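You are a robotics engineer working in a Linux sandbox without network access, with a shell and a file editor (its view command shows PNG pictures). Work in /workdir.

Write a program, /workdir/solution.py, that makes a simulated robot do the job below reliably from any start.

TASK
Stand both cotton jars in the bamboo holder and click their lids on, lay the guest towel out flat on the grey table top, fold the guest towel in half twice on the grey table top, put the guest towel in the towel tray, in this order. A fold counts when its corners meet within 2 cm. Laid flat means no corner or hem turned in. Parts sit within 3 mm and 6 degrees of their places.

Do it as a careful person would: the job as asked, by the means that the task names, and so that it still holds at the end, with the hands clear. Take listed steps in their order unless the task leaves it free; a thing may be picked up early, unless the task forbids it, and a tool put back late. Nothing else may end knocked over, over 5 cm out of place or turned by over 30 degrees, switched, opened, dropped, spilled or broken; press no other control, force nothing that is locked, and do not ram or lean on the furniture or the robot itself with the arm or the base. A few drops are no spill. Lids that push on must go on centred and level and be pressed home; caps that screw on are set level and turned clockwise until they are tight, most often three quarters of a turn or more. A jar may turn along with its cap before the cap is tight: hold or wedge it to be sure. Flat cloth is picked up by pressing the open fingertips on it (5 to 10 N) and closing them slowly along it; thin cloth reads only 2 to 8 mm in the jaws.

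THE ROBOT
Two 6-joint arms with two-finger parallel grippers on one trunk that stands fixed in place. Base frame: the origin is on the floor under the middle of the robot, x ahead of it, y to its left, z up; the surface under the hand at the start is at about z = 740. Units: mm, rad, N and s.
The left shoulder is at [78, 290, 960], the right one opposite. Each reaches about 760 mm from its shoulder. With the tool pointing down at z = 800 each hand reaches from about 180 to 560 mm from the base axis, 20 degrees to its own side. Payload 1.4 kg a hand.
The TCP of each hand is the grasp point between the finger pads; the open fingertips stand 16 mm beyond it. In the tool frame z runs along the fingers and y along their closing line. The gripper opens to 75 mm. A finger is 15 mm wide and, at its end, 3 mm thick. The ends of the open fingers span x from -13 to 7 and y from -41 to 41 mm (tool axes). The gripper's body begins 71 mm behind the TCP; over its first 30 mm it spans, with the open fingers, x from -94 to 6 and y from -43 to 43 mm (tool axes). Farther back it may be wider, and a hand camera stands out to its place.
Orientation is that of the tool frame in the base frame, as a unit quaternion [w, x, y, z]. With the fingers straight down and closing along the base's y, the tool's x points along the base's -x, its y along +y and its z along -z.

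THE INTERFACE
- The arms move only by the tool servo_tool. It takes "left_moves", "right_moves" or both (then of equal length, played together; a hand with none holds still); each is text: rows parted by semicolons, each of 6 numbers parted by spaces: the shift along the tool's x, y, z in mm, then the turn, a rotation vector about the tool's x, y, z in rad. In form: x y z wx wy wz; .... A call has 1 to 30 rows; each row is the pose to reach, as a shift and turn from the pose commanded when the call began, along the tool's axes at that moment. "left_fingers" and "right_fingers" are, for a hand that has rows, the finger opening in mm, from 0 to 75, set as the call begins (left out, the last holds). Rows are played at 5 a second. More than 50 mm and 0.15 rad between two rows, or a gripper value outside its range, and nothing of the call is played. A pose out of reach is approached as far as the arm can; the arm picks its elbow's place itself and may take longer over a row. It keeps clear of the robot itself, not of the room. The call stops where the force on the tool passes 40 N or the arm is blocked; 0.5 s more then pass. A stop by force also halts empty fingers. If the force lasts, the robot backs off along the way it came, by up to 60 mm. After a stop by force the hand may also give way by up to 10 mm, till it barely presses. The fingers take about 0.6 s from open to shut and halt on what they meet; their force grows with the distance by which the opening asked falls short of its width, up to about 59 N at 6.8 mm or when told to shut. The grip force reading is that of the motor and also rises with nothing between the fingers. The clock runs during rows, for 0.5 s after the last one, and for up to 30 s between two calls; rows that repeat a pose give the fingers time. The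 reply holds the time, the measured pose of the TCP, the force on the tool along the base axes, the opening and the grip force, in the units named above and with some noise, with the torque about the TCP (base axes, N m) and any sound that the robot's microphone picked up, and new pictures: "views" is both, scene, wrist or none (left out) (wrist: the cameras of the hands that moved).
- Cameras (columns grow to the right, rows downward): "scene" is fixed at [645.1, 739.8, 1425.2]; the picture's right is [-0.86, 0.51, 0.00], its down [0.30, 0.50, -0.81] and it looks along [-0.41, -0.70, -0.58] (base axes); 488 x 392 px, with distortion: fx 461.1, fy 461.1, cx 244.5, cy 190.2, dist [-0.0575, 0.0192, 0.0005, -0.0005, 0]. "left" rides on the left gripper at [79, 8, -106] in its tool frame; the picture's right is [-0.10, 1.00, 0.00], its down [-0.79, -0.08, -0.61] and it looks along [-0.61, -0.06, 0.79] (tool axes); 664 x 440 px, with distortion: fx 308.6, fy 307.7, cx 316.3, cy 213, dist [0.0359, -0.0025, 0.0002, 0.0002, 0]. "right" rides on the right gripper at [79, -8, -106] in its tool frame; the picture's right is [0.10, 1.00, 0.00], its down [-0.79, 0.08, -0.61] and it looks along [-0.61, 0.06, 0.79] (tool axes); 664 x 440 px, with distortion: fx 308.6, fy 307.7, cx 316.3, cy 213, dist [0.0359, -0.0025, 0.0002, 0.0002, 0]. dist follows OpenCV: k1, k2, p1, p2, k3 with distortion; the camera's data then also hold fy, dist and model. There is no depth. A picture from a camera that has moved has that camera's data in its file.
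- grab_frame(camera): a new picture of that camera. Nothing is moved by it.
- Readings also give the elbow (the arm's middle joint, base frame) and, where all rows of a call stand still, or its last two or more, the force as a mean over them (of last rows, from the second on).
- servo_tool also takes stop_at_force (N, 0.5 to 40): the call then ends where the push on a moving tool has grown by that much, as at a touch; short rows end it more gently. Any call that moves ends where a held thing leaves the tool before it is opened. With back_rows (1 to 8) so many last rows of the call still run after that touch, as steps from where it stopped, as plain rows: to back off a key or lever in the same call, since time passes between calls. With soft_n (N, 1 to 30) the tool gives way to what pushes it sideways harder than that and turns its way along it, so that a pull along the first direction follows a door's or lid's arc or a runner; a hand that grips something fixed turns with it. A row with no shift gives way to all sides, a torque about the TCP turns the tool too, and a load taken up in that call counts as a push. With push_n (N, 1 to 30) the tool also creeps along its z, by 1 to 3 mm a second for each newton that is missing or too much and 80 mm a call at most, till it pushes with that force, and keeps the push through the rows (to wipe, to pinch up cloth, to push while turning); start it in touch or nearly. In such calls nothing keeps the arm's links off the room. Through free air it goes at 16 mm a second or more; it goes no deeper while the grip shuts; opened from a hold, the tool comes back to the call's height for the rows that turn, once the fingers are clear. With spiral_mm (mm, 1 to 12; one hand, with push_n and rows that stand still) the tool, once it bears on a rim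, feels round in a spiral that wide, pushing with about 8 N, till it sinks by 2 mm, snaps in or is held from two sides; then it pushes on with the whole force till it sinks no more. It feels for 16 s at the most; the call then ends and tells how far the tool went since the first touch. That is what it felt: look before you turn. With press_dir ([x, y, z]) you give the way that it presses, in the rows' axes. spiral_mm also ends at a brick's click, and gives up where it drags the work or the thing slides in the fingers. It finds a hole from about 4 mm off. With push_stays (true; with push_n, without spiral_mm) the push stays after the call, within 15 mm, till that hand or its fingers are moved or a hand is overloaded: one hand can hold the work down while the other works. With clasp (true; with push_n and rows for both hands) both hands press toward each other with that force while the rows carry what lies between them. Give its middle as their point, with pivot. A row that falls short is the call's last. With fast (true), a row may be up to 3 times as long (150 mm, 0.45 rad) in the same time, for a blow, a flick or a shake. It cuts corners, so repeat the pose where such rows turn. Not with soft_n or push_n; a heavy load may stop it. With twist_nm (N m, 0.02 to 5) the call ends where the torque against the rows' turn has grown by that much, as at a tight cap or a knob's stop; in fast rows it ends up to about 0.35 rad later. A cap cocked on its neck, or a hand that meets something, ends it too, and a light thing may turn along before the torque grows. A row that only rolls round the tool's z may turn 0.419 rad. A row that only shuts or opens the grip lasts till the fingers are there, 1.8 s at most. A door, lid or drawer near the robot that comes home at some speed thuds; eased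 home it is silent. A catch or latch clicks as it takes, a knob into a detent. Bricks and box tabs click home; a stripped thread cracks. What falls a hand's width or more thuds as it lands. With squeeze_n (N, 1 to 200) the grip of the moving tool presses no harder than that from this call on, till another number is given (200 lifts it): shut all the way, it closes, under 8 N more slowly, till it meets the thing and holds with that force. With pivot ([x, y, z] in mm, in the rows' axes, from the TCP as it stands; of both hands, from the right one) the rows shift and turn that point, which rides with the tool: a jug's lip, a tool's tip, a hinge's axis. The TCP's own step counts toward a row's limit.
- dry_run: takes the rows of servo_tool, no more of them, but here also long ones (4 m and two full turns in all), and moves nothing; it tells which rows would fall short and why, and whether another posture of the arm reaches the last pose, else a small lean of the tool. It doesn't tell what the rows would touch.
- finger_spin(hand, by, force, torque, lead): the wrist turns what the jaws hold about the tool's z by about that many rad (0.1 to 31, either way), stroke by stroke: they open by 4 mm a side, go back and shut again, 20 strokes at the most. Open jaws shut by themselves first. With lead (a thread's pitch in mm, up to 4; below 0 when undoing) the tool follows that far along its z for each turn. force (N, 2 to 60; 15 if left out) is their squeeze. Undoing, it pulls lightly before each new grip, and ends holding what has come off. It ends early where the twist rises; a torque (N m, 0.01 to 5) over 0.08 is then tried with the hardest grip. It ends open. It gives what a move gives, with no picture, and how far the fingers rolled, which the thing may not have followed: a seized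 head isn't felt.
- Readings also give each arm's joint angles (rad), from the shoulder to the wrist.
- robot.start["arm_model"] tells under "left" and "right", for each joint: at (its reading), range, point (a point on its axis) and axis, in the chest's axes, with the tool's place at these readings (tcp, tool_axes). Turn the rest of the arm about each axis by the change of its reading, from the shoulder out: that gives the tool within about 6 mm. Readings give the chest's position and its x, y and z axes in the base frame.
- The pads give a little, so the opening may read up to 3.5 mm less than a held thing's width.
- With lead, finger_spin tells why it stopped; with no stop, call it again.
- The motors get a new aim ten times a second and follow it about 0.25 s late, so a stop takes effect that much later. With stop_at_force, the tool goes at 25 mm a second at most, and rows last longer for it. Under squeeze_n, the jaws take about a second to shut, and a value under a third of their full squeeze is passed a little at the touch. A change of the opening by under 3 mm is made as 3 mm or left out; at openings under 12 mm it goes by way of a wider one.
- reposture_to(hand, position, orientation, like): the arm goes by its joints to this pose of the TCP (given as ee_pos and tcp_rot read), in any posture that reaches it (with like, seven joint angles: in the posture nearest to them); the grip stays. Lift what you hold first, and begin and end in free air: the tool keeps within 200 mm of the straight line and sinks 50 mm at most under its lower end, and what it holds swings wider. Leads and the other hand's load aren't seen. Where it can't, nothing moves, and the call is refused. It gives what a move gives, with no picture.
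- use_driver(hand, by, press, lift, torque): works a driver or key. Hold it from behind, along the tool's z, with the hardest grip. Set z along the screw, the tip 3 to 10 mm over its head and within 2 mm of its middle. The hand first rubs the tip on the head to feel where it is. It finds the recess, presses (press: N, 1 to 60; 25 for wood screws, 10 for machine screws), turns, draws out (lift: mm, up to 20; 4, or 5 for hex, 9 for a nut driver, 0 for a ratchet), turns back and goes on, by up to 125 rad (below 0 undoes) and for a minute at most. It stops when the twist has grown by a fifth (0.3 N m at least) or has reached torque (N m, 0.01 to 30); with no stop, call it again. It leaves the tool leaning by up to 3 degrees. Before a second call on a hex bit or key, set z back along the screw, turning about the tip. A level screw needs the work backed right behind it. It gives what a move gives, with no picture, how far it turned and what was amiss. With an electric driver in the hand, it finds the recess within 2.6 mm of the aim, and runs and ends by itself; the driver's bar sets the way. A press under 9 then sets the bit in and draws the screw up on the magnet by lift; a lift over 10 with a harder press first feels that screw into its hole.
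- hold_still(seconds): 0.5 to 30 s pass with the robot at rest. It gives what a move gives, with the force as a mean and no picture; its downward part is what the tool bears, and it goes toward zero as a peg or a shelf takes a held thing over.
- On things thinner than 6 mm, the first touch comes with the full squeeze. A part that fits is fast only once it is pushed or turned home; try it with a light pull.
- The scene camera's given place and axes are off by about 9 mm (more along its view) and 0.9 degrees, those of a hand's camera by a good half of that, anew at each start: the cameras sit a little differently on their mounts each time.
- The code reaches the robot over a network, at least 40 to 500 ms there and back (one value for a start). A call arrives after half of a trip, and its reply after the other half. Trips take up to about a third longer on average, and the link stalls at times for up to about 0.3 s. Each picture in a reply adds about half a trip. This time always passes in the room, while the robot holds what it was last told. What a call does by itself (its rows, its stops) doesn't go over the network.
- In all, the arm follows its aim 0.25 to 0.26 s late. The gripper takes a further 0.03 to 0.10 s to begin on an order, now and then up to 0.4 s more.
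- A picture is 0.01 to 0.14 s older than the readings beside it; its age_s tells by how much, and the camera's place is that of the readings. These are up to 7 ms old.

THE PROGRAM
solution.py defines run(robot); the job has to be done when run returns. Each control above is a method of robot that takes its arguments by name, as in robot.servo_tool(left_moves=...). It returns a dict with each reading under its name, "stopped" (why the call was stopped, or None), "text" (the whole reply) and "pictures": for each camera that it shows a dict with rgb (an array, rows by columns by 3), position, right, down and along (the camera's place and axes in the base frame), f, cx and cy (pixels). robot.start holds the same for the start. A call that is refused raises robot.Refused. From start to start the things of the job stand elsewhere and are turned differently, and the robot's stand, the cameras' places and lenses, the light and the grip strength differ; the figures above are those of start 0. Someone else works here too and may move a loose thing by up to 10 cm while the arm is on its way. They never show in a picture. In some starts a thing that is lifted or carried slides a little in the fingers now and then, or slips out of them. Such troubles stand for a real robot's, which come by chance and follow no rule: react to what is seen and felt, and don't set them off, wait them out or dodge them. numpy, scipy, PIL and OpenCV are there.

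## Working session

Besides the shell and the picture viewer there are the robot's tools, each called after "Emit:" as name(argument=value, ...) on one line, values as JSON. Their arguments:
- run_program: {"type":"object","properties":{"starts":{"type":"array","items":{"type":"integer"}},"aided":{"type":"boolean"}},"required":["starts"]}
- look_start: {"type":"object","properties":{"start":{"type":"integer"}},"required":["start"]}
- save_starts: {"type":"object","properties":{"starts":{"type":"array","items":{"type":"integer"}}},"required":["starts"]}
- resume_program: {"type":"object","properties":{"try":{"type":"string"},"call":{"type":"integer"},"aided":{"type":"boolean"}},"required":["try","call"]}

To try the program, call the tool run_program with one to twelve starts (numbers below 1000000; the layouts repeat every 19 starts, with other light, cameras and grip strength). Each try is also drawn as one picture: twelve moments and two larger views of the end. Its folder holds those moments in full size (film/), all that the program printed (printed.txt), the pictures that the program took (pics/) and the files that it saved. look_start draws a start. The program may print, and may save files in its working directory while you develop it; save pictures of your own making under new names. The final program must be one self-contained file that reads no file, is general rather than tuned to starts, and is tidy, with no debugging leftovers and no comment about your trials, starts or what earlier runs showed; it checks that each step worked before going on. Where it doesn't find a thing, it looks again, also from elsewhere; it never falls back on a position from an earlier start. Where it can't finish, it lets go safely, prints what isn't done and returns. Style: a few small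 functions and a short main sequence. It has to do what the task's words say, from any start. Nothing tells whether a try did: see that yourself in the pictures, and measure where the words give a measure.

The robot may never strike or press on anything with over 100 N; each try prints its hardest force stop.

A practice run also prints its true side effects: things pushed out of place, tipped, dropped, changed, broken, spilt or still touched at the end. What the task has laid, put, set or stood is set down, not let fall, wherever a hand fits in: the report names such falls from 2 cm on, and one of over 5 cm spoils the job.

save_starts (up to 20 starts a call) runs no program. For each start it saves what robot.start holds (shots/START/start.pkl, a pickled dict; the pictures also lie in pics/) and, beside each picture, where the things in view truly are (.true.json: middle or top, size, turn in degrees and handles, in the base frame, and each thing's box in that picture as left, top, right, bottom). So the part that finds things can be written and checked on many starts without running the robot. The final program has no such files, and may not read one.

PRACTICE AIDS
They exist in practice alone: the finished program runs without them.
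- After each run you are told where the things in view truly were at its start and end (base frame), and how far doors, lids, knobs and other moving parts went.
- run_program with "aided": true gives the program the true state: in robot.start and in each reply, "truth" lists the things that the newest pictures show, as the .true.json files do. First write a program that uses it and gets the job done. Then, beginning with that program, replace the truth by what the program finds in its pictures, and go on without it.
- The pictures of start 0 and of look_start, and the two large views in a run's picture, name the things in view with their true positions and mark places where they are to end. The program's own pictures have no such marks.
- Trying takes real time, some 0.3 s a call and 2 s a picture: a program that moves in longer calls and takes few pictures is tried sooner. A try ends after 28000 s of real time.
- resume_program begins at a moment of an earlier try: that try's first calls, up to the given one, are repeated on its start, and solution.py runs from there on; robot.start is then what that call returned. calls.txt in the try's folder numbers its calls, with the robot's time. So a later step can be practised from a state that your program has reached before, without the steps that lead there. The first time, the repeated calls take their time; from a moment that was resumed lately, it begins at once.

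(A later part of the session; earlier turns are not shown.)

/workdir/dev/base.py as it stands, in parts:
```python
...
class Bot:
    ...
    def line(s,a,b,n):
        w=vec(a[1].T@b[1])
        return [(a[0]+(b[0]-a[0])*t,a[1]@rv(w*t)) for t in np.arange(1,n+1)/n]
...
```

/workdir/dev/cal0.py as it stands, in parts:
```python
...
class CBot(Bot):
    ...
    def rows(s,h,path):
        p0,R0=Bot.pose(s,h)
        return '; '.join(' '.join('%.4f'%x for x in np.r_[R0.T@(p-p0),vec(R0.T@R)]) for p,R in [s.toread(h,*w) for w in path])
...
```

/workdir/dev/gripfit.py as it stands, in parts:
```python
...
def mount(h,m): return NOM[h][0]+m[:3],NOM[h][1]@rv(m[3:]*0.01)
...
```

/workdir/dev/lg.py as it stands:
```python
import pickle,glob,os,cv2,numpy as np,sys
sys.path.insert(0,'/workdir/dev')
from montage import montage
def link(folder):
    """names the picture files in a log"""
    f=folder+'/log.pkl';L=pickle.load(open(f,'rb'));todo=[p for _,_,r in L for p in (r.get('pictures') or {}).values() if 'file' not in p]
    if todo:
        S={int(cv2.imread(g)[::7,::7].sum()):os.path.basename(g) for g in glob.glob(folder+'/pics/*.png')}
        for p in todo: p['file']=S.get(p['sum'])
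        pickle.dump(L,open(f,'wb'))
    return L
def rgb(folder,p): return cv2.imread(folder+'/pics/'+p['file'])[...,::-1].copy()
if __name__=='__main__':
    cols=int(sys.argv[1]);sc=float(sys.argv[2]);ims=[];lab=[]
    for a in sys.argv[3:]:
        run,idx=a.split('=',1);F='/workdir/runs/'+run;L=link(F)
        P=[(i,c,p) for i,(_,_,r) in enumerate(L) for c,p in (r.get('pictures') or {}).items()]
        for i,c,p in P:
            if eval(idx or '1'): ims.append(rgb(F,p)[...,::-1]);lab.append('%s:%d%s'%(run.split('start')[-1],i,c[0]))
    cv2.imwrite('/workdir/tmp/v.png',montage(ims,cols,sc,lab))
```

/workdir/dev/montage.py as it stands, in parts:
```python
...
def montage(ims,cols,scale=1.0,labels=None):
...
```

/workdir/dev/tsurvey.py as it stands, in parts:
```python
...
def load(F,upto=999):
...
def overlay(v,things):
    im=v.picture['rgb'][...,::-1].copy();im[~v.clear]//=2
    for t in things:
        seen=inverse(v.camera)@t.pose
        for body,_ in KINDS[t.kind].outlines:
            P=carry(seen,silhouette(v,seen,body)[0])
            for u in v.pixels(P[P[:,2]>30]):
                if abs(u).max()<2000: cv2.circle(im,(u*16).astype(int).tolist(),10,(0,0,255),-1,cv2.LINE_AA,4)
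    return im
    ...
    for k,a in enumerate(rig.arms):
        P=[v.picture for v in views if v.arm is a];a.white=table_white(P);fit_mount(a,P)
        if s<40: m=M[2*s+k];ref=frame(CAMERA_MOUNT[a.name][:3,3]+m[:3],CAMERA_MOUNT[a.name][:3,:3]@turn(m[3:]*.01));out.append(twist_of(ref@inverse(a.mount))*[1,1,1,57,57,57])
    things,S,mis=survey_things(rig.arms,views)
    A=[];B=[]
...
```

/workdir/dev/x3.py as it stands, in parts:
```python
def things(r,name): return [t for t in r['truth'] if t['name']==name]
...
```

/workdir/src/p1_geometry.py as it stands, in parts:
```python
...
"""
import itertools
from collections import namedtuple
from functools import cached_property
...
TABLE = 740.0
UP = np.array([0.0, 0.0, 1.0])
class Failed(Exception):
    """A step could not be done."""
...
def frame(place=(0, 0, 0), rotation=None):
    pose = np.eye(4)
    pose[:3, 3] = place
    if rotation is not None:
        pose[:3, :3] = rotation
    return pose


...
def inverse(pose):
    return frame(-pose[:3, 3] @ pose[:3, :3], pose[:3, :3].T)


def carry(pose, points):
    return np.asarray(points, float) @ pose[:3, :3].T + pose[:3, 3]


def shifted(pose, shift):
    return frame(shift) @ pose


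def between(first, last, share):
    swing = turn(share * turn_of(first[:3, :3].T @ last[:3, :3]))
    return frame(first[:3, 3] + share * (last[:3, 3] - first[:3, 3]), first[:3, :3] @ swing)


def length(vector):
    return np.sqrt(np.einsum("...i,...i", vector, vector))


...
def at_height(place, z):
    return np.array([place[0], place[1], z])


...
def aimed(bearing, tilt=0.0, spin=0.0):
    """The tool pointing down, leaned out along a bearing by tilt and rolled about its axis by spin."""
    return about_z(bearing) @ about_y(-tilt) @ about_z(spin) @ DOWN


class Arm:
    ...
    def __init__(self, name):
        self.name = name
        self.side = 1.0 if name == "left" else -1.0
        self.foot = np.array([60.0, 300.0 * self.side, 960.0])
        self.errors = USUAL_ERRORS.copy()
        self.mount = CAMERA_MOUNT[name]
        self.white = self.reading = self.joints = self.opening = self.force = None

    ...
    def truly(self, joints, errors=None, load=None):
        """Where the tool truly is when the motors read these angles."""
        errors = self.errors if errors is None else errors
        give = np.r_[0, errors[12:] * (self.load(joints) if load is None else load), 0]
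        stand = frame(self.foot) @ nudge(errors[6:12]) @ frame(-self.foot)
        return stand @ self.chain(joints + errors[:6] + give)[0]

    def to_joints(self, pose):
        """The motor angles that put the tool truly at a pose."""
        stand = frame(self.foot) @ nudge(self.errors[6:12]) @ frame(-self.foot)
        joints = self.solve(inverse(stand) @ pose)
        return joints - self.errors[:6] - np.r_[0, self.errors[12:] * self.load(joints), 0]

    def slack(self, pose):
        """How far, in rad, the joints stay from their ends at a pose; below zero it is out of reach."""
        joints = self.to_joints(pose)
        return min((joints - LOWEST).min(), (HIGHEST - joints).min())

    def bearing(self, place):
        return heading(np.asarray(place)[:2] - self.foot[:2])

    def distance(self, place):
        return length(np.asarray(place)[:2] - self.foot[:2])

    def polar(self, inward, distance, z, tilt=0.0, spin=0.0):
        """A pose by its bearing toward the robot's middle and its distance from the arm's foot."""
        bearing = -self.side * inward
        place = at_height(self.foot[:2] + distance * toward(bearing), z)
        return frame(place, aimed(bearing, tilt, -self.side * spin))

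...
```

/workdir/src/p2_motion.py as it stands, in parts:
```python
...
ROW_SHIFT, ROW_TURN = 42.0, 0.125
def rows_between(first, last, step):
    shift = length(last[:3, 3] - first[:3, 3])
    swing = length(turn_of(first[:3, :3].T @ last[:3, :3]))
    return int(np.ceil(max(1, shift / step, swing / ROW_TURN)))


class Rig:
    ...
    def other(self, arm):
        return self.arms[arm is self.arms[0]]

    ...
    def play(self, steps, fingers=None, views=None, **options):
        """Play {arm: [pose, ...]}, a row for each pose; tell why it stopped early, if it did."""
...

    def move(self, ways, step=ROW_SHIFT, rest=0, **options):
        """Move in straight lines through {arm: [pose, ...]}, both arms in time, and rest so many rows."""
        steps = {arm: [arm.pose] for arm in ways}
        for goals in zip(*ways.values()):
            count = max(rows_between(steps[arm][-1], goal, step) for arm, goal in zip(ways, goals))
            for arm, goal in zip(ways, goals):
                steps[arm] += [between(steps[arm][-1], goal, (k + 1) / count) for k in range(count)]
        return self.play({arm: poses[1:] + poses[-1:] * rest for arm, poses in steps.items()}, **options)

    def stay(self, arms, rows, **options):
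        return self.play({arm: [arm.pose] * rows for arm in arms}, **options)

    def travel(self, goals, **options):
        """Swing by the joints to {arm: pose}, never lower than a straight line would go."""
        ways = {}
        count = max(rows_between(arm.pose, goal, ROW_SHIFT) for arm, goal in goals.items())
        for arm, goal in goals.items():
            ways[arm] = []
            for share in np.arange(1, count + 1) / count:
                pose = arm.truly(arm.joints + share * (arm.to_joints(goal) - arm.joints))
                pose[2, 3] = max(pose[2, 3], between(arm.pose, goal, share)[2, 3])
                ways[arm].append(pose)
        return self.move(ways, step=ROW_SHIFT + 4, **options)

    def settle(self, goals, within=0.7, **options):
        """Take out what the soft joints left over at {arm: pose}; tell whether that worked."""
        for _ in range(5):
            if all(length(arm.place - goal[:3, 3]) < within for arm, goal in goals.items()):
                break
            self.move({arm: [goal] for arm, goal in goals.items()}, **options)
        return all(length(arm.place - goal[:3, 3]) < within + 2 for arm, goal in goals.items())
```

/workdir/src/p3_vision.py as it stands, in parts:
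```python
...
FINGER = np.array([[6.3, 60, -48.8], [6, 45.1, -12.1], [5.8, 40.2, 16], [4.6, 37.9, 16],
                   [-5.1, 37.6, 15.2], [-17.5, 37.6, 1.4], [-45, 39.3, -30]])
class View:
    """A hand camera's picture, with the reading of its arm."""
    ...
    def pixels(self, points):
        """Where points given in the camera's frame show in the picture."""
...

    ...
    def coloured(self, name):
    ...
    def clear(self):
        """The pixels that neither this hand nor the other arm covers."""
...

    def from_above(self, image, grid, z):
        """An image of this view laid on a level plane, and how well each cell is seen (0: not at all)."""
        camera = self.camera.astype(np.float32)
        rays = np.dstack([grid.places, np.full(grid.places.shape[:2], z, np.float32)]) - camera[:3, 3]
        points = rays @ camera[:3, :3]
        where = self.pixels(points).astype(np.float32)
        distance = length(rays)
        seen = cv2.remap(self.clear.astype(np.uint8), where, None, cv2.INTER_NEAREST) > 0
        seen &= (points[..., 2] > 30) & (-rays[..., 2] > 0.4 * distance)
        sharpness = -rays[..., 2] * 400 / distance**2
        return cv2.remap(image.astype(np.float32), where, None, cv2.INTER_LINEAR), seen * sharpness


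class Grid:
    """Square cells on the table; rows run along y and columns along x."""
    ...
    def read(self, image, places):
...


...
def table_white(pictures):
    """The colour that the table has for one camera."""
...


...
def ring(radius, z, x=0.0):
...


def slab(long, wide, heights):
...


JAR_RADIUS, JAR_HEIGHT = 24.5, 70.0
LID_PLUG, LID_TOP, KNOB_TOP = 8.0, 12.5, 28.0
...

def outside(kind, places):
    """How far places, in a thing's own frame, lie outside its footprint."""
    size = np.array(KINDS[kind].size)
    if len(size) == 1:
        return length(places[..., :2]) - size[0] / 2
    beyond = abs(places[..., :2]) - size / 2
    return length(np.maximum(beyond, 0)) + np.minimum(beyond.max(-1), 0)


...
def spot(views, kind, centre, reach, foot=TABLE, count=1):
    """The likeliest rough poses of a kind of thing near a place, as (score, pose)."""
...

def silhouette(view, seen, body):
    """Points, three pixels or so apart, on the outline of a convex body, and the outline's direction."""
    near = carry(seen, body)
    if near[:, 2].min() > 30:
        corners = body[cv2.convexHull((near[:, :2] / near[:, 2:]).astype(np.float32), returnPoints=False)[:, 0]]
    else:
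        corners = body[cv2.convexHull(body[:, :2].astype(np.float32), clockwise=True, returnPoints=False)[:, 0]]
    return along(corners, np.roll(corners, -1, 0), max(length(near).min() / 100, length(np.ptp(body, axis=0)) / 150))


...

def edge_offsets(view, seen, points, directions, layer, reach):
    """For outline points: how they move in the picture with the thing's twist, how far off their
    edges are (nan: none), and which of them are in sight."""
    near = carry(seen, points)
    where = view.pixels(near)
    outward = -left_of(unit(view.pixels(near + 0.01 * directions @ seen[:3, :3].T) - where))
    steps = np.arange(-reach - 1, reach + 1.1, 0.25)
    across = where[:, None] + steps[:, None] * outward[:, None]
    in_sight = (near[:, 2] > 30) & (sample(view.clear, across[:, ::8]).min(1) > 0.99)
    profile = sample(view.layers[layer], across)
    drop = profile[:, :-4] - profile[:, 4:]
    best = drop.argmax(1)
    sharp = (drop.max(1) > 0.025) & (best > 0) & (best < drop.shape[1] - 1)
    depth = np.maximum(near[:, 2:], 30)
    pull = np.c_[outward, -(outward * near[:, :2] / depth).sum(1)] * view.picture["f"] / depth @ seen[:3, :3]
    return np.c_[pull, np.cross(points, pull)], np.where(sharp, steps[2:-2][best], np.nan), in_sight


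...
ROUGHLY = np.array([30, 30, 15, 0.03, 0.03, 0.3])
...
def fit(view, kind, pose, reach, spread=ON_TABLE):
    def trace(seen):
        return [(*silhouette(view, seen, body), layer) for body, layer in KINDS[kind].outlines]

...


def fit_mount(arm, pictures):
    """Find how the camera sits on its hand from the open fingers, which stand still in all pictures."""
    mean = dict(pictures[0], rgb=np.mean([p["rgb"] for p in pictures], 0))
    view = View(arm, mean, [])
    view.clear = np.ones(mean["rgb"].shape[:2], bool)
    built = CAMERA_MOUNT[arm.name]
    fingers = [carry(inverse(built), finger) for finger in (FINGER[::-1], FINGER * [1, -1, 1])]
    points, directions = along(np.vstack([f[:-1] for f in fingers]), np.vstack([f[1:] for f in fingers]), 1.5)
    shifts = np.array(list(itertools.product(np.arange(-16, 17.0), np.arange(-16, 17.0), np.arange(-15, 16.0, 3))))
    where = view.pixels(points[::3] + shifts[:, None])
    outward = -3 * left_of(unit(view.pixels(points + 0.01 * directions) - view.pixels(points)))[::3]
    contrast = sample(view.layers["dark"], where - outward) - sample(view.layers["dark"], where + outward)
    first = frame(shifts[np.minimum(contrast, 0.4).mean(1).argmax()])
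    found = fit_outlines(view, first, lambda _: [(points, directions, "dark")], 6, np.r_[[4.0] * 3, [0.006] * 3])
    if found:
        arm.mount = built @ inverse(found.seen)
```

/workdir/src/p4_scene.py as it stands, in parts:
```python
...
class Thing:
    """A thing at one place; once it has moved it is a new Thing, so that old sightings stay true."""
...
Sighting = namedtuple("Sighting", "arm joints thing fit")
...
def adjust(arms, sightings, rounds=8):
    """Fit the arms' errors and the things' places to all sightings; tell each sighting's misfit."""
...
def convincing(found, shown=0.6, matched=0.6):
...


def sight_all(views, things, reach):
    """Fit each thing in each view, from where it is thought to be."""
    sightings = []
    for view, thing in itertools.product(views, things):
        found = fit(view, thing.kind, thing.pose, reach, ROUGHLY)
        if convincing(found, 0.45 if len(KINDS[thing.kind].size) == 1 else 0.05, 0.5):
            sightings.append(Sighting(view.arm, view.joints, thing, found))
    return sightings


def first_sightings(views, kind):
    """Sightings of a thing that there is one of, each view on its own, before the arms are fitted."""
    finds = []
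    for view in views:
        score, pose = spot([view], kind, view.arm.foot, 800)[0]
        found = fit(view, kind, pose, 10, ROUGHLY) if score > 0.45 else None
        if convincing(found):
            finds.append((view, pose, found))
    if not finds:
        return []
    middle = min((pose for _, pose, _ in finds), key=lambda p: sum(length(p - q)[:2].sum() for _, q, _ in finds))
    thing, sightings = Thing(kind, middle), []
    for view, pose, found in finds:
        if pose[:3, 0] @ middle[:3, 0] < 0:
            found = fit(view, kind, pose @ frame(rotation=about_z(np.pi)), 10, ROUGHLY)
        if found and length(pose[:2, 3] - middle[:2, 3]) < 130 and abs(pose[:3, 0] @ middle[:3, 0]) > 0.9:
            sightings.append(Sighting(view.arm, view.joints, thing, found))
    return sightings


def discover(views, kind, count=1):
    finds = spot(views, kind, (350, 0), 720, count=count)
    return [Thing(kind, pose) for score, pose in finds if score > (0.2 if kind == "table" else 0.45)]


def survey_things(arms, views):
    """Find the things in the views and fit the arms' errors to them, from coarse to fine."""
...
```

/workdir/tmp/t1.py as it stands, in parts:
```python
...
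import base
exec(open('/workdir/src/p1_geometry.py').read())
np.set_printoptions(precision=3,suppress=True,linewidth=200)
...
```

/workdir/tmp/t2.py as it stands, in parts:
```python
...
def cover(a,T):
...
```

```bash
cd /workdir && python3 - <<'EOF'
s=open('/workdir/src/p3_vision.py').read()
a=s.index('JAR_RADIUS, JAR_HEIGHT');b=s.index('def outside(')
s=s[:a]+'''def drum(radius, heights):
    return np.vstack([ring(radius, z) for z in heights])


JAR_RADIUS, JAR_HEIGHT = 24.5, 70.0
LID_PLUG, LID_TOP, KNOB_TOP = 6.0, 12.6, 28.0
POCKET_SPACING, POCKET_FLOOR, HOLDER_TOP = 43.0, 8.0, 20.0
JARS = ("green jar", "white jar")

# size: the footprint (one number: round). spot: a colour, its height, the cell to search with, and the
# bands, by distance from the footprint's edge, that have the colour and that lack it. outlines: convex
# bodies, each with the layer that is higher inside it and the pixels by which blur makes it look wider.
Kind = namedtuple("Kind", "size height spot outlines")
KINDS = {
    "holder": Kind((160, 72), HOLDER_TOP, ("bamboo", 10, 5, (-40, -3), (12, 20)),
                   [(slab(160.4, 72.1, (0.6, HOLDER_TOP)), "brown", -0.26)]
                   + [(ring(25.9, 19.8, x), "dark", -0.12) for x in (-POCKET_SPACING, POCKET_SPACING)]),
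    "tray": Kind((230, 290), 25, ("walnut", 12, 10, (-50, -6), (14, 34)),
                 [(slab(227, 287.4, (4.8, 26.9)), "brown", -0.26)]),
    "table": Kind((1400, 700), 0, ("grey", 0, 16, (-90, -8), (8, 70)), [(slab(1400.7, 697, (-1.1,)), "light", 0.58)]),
    "lid": Kind((49,), KNOB_TOP, ("bamboo", 10, 2.5, (-25, -3), (6, 12)),
                [(drum(24.4, (LID_PLUG, LID_TOP)), "brown", -0.26)]),
    "green jar": Kind((49,), JAR_HEIGHT, ("sage", 69, 1.5, (-3, -0.5), (-25, -15)),
                      [(drum(24.3, (1.5, 70.4)), "green", -0.14)]),
    "white jar": Kind((49,), JAR_HEIGHT, ("ridge", 69.8, 1.5, (-2.5, -0.5), (-7, -4.5)),
                      [(ring(22.4, 69.8), "dark", -0.7), (ring(23.8, 69.8), "light", 0.5)]),
}


'''+s[b:]
s=s.replace("def edge_offsets(view, seen, points, directions, layer, reach):","def edge_offsets(view, seen, points, directions, layer, blur, reach):").replace("steps[2:-2][best], np.nan)","steps[2:-2][best] - blur, np.nan)")
s=s.replace("[(*silhouette(view, seen, body), layer) for body, layer in KINDS[kind].outlines]","[(*silhouette(seen, body), layer, blur) for body, layer, blur in KINDS[kind].outlines]").replace("def silhouette(view, seen, body)","def silhouette(seen, body)")
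s=s.replace('[(points, directions, "dark")]','[(points, directions, "dark", 0)]')
s=s.replace('''    def from_above(''','''    def without(self, things):
        """This view with the pixels left out that some things cover."""
        covered = np.zeros(self.clear.shape, np.uint8)
        for thing in things:
            near = carry(inverse(self.camera) @ thing.pose, drum(JAR_RADIUS + 2, (0, KINDS[thing.kind].height)))
            if near[:, 2].min() > 30:
                cv2.fillConvexPoly(covered, cv2.convexHull(self.pixels(near).astype(np.int32)), 1)
        view = copy.copy(self)
        view.layers, view.clear = self.layers, self.clear & (covered == 0)
        return view

    def from_above(''')
open('/workdir/src/p3_vision.py','w').write(s)

s=open('/workdir/src/p1_geometry.py').read()
s=s.replace("import itertools\n","import copy\nimport itertools\n")
s=s.replace("self.white = self.reading = self.joints = self.opening = self.force = None","self.white = self.reading = self.joints = self.opening = self.force = self.held = None")
s=s.replace('''    def bearing(self, place):''','''    def swing(self, first, last):
        """Poses from one to another with the joints turning evenly, no lower than a straight line."""
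        start, end = self.to_joints(first), self.to_joints(last)
        count = rows_between(first, last, ROW_SHIFT)
        path = [self.truly(start + (end - start) * (k + 1) / count) for k in range(count)]
        heights = np.linspace(first[2, 3], last[2, 3], count + 1)[1:]
        return [raised(pose, z) for pose, z in zip(path[:-1], heights)] + [last]

    def bearing(self, place):''')
s=s.replace('''def between(first''','''def raised(pose, z):
    return shifted(pose, UP * max(0, z - pose[2, 3]))


def between(first''')
open('/workdir/src/p1_geometry.py','w').write(s)

s=open('/workdir/src/p2_motion.py').read()
a=s.index('    def travel(');b=s.index('    def settle(')
s=s[:a]+s[b:]
a=s.index('    def move(');b=s.index('    def stay(')
s=s[:a]+'''    def move(self, ways, step=ROW_SHIFT + 3, rest=0, **options):
        """Move in straight lines through {arm: [pose, ...]}, both arms in time, and rest so many rows."""
        steps = {arm: [arm.pose] for arm in ways}
        for index in range(max(len(way) for way in ways.values())):
            goals = {arm: way[min(index, len(way) - 1)] for arm, way in ways.items()}
            count = max(rows_between(steps[arm][-1], goal, step) for arm, goal in goals.items())
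            for arm, goal in goals.items():
                steps[arm] += [between(steps[arm][-1], goal, (k + 1) / count) for k in range(count)]
        return self.play({arm: poses[1:] + poses[-1:] * rest for arm, poses in steps.items()}, **options)

'''+s[b:]
s=s.replace("int(np.ceil(max(1, shift / step, swing / ROW_TURN)))","int(np.ceil(max(1, shift / step, swing / (ROW_TURN + 0.01 * (step > ROW_SHIFT)))))") if False else s
s+='''
    def views(self):
        """The hand cameras' pictures in the last reply."""
        pictures = self.reply["pictures"]
        return [View(arm, pictures[arm.name], self.other(arm).body()) for arm in self.arms if arm.name in pictures]
'''
open('/workdir/src/p2_motion.py','w').write(s)

s=open('/workdir/src/p4_scene.py').read()
a=s.index('def discover(')
s=s[:a]+'''# Where the hands look from at first: degrees inward, distance, height, degrees of tilt and of spin.
SURVEY = [(-70, 200, 985, -5, 0), (-30, 190, 975, -10, 0), (-15, 330, 1120, 35, 100), (0, 190, 975, -10, 0),
          (10, 330, 990, 5, 0), (15, 300, 920, 10, 35), (25, 330, 1120, 35, -100), (38, 330, 1000, 5, 0),
          (48, 210, 975, -10, 0)]
NEEDED = {"table": 1, "holder": 1, "tray": 1, "lid": 2, "green jar": 1, "white jar": 1}
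STAND = frame([50, 0, 0]), np.array([125.0, 425.0]), 857.0


def hand_points(opening):
    """Points on the fingers, the gripper's body and the camera, in the tool's frame."""
    finger = np.vstack([FINGER, [[-20, 45, -12], [6, 62, -72], [-45, 55, -72]]]) - [0, (75 - opening) / 2, 0]
    finger = np.vstack([finger, (finger + np.roll(finger, 1, 0)) / 2])
    body = np.array(list(itertools.product((-94, -60, -27, 6), (-43, 0, 43), (-71, -105, -150))))
    camera = np.array(list(itertools.product((40, 65, 93), (-22, 22), (-96, -125))))
    return np.vstack([finger, finger * [1, -1, 1], body, camera])


class Scene:
    """What is known of the things on the table, and moves that keep clear of them."""

    def __init__(self, rig):
        self.rig, self.things, self.sightings = rig, [], []

    def all(self, *kinds):
        return [thing for thing in self.things if thing.kind in kinds]

    def one(self, kind):
        return self.all(kind)[0]

    def inside_table(self, places):
        return -outside("table", carry(inverse(self.one("table").pose), np.insert(places[..., :2], 2, 0, -1)))

    def gap(self, points, ignore=()):
        """The least distance of some points from the things and from the robot's stand."""
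        middle, half, top = STAND
        gaps = [np.maximum((abs(points - middle[:3, 3])[:, :2] - half).max(1), points[:, 2] - top)]
        gaps += [np.maximum(length((points - arm.foot)[:, :2]) - 55, points[:, 2] - 1010) for arm in self.rig.arms]
        for thing in self.things:
            if thing.kind != "table" and thing not in ignore:
                local = carry(inverse(thing.pose), points)
                gaps.append(np.maximum(outside(thing.kind, local), local[:, 2] - KINDS[thing.kind].height))
        return np.min(gaps)

    def room(self, arm, pose, opening=None):
        """The least distance of a hand, and of what it holds, from anything."""
        points = hand_points(arm.opening if opening is None else opening)
        if arm.held:
            points = np.vstack([points, carry(arm.held.pose, drum(JAR_RADIUS, (0, 20))[::4])])
        points = carry(pose, points)
        return min(self.gap(points), points[:, 2].min() - TABLE)

    def way(self, arm, goal, room=12):
        """The lowest way to a pose that has room: up, across and down."""
        for level in np.arange(min(arm.place[2], goal[2, 3]), 990, 12):
            across = [raised(arm.pose, level)] + arm.swing(raised(arm.pose, level), raised(goal, level))
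            halves = [between(a, b, 0.5) for a, b in zip(across, across[1:])]
            if all(self.room(arm, pose) >= room for pose in across + halves):
                return across + [goal]
        return arm.swing(arm.pose, goal)

    def go(self, goals, room=12, **options):
        return self.rig.move({arm: self.way(arm, goal, room) for arm, goal in goals.items()}, **options)

    def look(self, goals, **options):
        self.go(goals, room=40, rest=2, views="wrist", **options)
        if not self.rig.views():
            self.rig.stay(goals, 1, views="wrist")
        return self.rig.views()

    def park(self, *arms):
        goals = {arm: arm.polar(-0.3, 240, 980) for arm in arms}
        goals = {arm: goal for arm, goal in goals.items() if length(arm.place - goal[:3, 3]) > 30}
        if goals:
            self.go(goals, room=40)

    def viewpoint(self, arm, place, distance, swerve=0.0):
        """The steepest pose from which a hand's camera sees a place well clear of the fingers."""
        ahead = arm.mount[:3, 3] + distance * np.array([-0.29, 0, 0.957])
        for tilt, closer in itertools.product(np.radians(np.arange(-15, 55, 5)), (1, 0.87)):
            rotation = aimed(arm.bearing(place) + swerve, tilt)
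            pose = frame(place - rotation @ (ahead * [1, 1, closer]), rotation)
            if arm.slack(pose) > 0.06 and self.room(arm, pose, 75) > 25 and pose[2, 3] > TABLE + 125:
                return pose
        return None

    def sight(self, views, reach):
        """Fit each thing in each view, from where it is thought to be."""
        sightings = []
        for view, thing in itertools.product(views, self.things):
            bare = view.without(self.all(*JARS)) if thing.kind == "holder" else view
            found = fit(bare, thing.kind, thing.pose, reach, ROUGHLY)
            if convincing(found, 0.45 if len(KINDS[thing.kind].size) == 1 else 0.05, 0.5):
                sightings.append(Sighting(view.arm, view.joints, thing, found))
        return sightings

    def discover(self, views, kind):
        """Add the things of a kind that are still missing and that the views bear out."""
        for score, pose in spot(views, kind, (350, 0), 720, count=5):
            thing = Thing(kind, pose)
            if len(self.all(kind)) == NEEDED[kind] or score < (0.2 if kind == "table" else 0.4):
                break
            if kind == "table" or (self.inside_table(thing.place) > 0 and self.gap(thing.place[None]) > 10
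                                   and any(convincing(fit(v, kind, pose, 6, ROUGHLY), 0.35) for v in views)):
                self.things.append(thing)

    def missing(self):
        return [kind for kind, count in NEEDED.items() if len(self.all(kind)) < count]

    def learn(self, views, reach):
        """Look for what is missing, and fit arms and things to the views anew."""
        for kind in self.missing():
            self.discover(views, kind)
        self.sightings = self.sight(views, reach)
        adjust(self.rig.arms, self.sightings, 5)

    def least_seen(self, views):
        """The place on the table, within an arm's reach, of which the views show least."""
        grid = Grid((350, 0), 720, 20)
        seen = np.max([view.from_above(view.clear, grid, TABLE + 50)[1] for view in views], 0)
        near = np.min([length(grid.places - arm.foot[:2]) for arm in self.rig.arms], 0) < 700
        lack = cv2.blur(near * (self.inside_table(grid.places) > 20) * np.maximum(0, 0.6 - seen), (7, 7))
        return at_height(grid.places[np.unravel_index(lack.argmax(), lack.shape)], TABLE + 30)

    def survey(self):
        """Look round, find the things and fit the arms' errors to them, from coarse to fine."""
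        arms, views = self.rig.arms, []
        for posts in zip(SURVEY[::-1], SURVEY):
            views += self.look({arm: arm.polar(np.radians(p[0]), p[1], p[2], *np.radians(p[3:]))
                                for arm, p in zip(arms, posts)})
        self.calibrate(views)
        for _ in range(6):
            if not self.missing():
                return
            place = self.least_seen(views)
            arm = min(arms, key=lambda arm: arm.distance(place))
            pose = self.viewpoint(arm, place, 380)
            if pose is not None:
                self.park(self.rig.other(arm))
                views += self.look({arm: pose})
                self.learn(views, 5)
        if self.missing():
            raise Failed("found no " + " and no ".join(self.missing()))

    def calibrate(self, views):
        arms = self.rig.arms
        for arm in arms:
            pictures = [view.picture for view in views if view.arm is arm]
            arm.white = table_white(pictures)
            fit_mount(arm, pictures)
        first = first_sightings(views, "holder") + first_sightings(views, "tray")
        if first:
            adjust(arms, first)
        self.discover(views, "table")
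        if not self.things:
            raise Failed("found no table")
        for reach in (35, 15):
            adjust(arms, first + self.sight(views, reach), 5)
        for reach in (8, 4):
            self.learn(views, reach)
'''
a=s.index('def sight_all(');b=s.index('def first_sightings(')
s=s[:a]+s[b:]
open('/workdir/src/p4_scene.py','w').write(s)
s=open('/workdir/dev/tsurvey.py').read()
s=s.replace("a.white=table_white(P);fit_mount(a,P)","").replace("        if s<40:","        if 0:").replace("things,S,mis=survey_things(rig.arms,views)","sc=Scene(rig);sc.calibrate(views);things=sc.things;S=sc.sightings;mis=adjust(rig.arms,S,1)").replace("for body,_ in","for body,_,_ in").replace("silhouette(v,seen","silhouette(seen")
open('/workdir/dev/tsurvey.py','w').write(s)
EOF
export OMP_NUM_THREADS=1 OPENBLAS_NUM_THREADS=1; (python3 dev/tsurvey.py 009_start{0,2,4,5,6} > tmp/a.txt 2>&1 &  python3 dev/tsurvey.py 009_start{7,8,9,3,1} > tmp/b.txt 2>&1; wait); cat tmp/a.txt tmp/b.txt
```

```text
009_start0 12s mount  gauge [-16.26  -4.81] mis [2.73 5.38 7.87]
    table[9,8]0.9 holder[8,5]0.7 tray[1,6]1.3 lid[4,2]0.5 lid[3,1]0.8 green jar[5,3]0.6 white jar[2,1]1.4
009_start2 12s mount  gauge [-8.25  0.28] mis [ 2.29  4.48 29.96]
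    table[9,9]1.7 holder[8,5]0.1 tray[1,6]0.7 lid[2,0]0.4 lid[4,4]0.1 green jar[4,1]0.3 white jar[5,2]0.7
009_start4 11s mount  gauge [-6.33 -0.64] mis [ 2.44  5.25 16.26]
    table[9,9]0.6 holder[8,3]1.2 tray[1,6]0.7 lid[3,4]0.7 lid[5,3]0.5 green jar[3,4]0.6 white jar[5,4]0.4
009_start5 11s mount  gauge [1.59 2.19] mis [ 3.11  5.77 15.13]
    table[8,8]1.6 holder[8,3]0.5 tray[3,8]0.9 lid[4,2]0.6 lid[0,1]1.1 green jar[6,0]0.6 white jar[4,1]0.8
009_start6 13s mount  gauge [-5.13  2.11] mis [ 3.18  5.78 20.28]
    table[7,8]2.9 holder[5,0]1.0 tray[5,9]2.4 lid[4,0]0.5 lid[2,1]1.9 green jar[4,0]0.5 white jar[4,1]0.5
table  [-2.18  0.11  1.43] [1.38 2.6  6.32] [0.69 0.94 1.  ] [0.07 0.15 0.2 ]
holder  [-2.61 -1.1   0.97] [1.41 2.28 3.55] [0.94 0.98 1.  ] [0.45 0.93 1.  ]
green jar  [-2.04  0.93  4.97] [1.53 2.86 4.54] [0.74 0.84 0.96] [0.63 1.   1.  ]
tray  [-2.18  0.24  6.13] [2.14 3.8  7.52] [0.84 0.92 0.97] [0.13 0.43 0.75]
lid  [-5.46 -0.68  2.36] [1.98 3.03 5.41] [0.84 1.   1.  ] [0.8 1.  1. ]
white jar  [-0.95  0.67  2.54] [1.17 1.86 2.57] [0.76 0.98 1.  ] [0.62 1.   1.  ]
009_start7 13s mount  gauge [-0.25  4.77] mis [ 3.22  6.   32.09]
    table[9,7]1.2 holder[8,2]1.0 tray[1,7]1.9 lid[5,1]0.3 lid[4,4]0.1 green jar[6,3]0.6 white jar[4,0]1.3
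009_start8 12s mount  gauge [-0.97  1.44] mis [ 2.73  4.92 12.96]
    table[8,9]0.9 holder[6,8]0.9 lid[8,3]1.1 lid[5,3]1.2 green jar[5,4]0.5 white jar[1,5]0.5
009_start9 12s mount  gauge [4.3  0.63] mis [ 2.62  5.84 11.39]
    table[9,9]0.5 holder[8,3]0.3 tray[2,9]1.1 lid[7,0]1.0 lid[7,1]0.5 green jar[7,2]1.2 white jar[7,2]0.5
009_start3 12s mount  gauge [6.63 2.69] mis [ 2.42  5.18 11.9 ]
    table[8,9]1.0 holder[6,7]0.6 tray[0,2]0.8 lid[5,5]0.3 lid[5,5]0.6 green jar[4,5]2.0 white jar[3,3]0.7
009_start1 13s mount  gauge [12.31 -2.8 ] mis [2.36 4.34 6.13]
    table[8,9]2.3 holder[1,8]0.8 lid[6,4]3.3 lid[5,5]2.7 white jar[2,5]1.8 tray[0,0]6.9
table  [-1.9   0.2   2.64] [1.25 2.23 5.07] [0.71 0.95 1.  ] [0.1  0.17 0.24]
holder  [-4.91 -1.21  0.46] [1.16 2.37 3.75] [0.88 0.98 1.  ] [0.38 0.81 1.  ]
lid  [-7.25 -1.25  0.94] [1.75 3.03 5.05] [0.87 1.   1.  ] [0.59 1.   1.  ]
green jar  [-3.88 -0.73  1.45] [2.03 3.34 6.47] [0.76 0.89 0.98] [0.58 1.   1.  ]
tray  [-2.78 -0.31  4.16] [2.71 4.39 7.13] [0.71 0.9  0.97] [0.09 0.45 0.85]
white jar  [-0.44  1.67  4.85] [1.44 2.11 3.28] [0.72 0.97 1.  ] [0.55 1.   1.  ]
```

```bash
cd /workdir && cat > tmp/t6.py <<'EOF'
import sys;sys.path.insert(0,'/workdir/dev')
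from tsurvey import *
s=1;rig,views,truth=load('/workdir/runs/009_start%d'%s);cal,th=pickle.load(open(f'tmp/cal{s}.pkl','rb'))
for a,c in zip(rig.arms,cal): a.errors,a.mount,a.white=c;print(a.white,a.errors/np.r_[[.01]*6,1,1,1,[.01]*3,[.001]*4])
print([(round(float(a),2),p[:2,3]) for a,p in spot(views,'green jar',(350,0),720,count=5)])
ims=[]
for v in views:
    r=spot([v],'green jar',(633,7),50)[0];u=v.pixels(carry(inverse(v.camera),[633,7,790]))
    if 0<u[0]<664 and 0<u[1]<320:
        im=v.picture['rgb'][...,::-1].copy();m=im.copy();m[v.coloured('sage')]=(0,0,255)
        ims+=[cv2.resize(np.hstack([cv2.getRectSubPix(i,(80,80),u.tolist()) for i in(im,m)]),None,fx=2,fy=2)];print(v.arm.name,round(float(r[0]),2),r[1][:2,3])
cv2.imwrite('tmp/v.png',montage(ims,4))
EOF
python3 tmp/t6.py
```

```text
[126. 125. 117.] [-0.96  0.46 -1.34 11.86  1.06 -0.29  9.26 -0.49 -5.54 -0.48 -0.96  0.01  0.4   1.96  6.36 50.51]
[164. 162. 157.] [ 0.75 -0.36  0.34 -0.22 -1.12 -4.03 -9.26  0.49 -0.16 -0.09 -1.73  0.01  0.89  2.16  8.14 55.01]
[(0.39, array([615.5,  10.5])), (0.35, array([-67. , 421.5])), (0.33, array([  -2.5, -286.5])), (0.26, array([849.5, 517.5])), (0.26, array([-68.5, -54. ]))]
left 0.33 [646.5 -14. ]
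left 0.16 [615.  -39.5]
right 0.78 [615.   7.]
left 0.0 [658.5  47.5]
left 0.0 [645. -26.]
right 0.17 [591.  34.]
right 0.48 [621. -35.]
left 0.15 [606. -35.]
right 0.99 [618.   11.5]
right 0.19 [606.   44.5]
right 0.0 [655.5   7. ]
```

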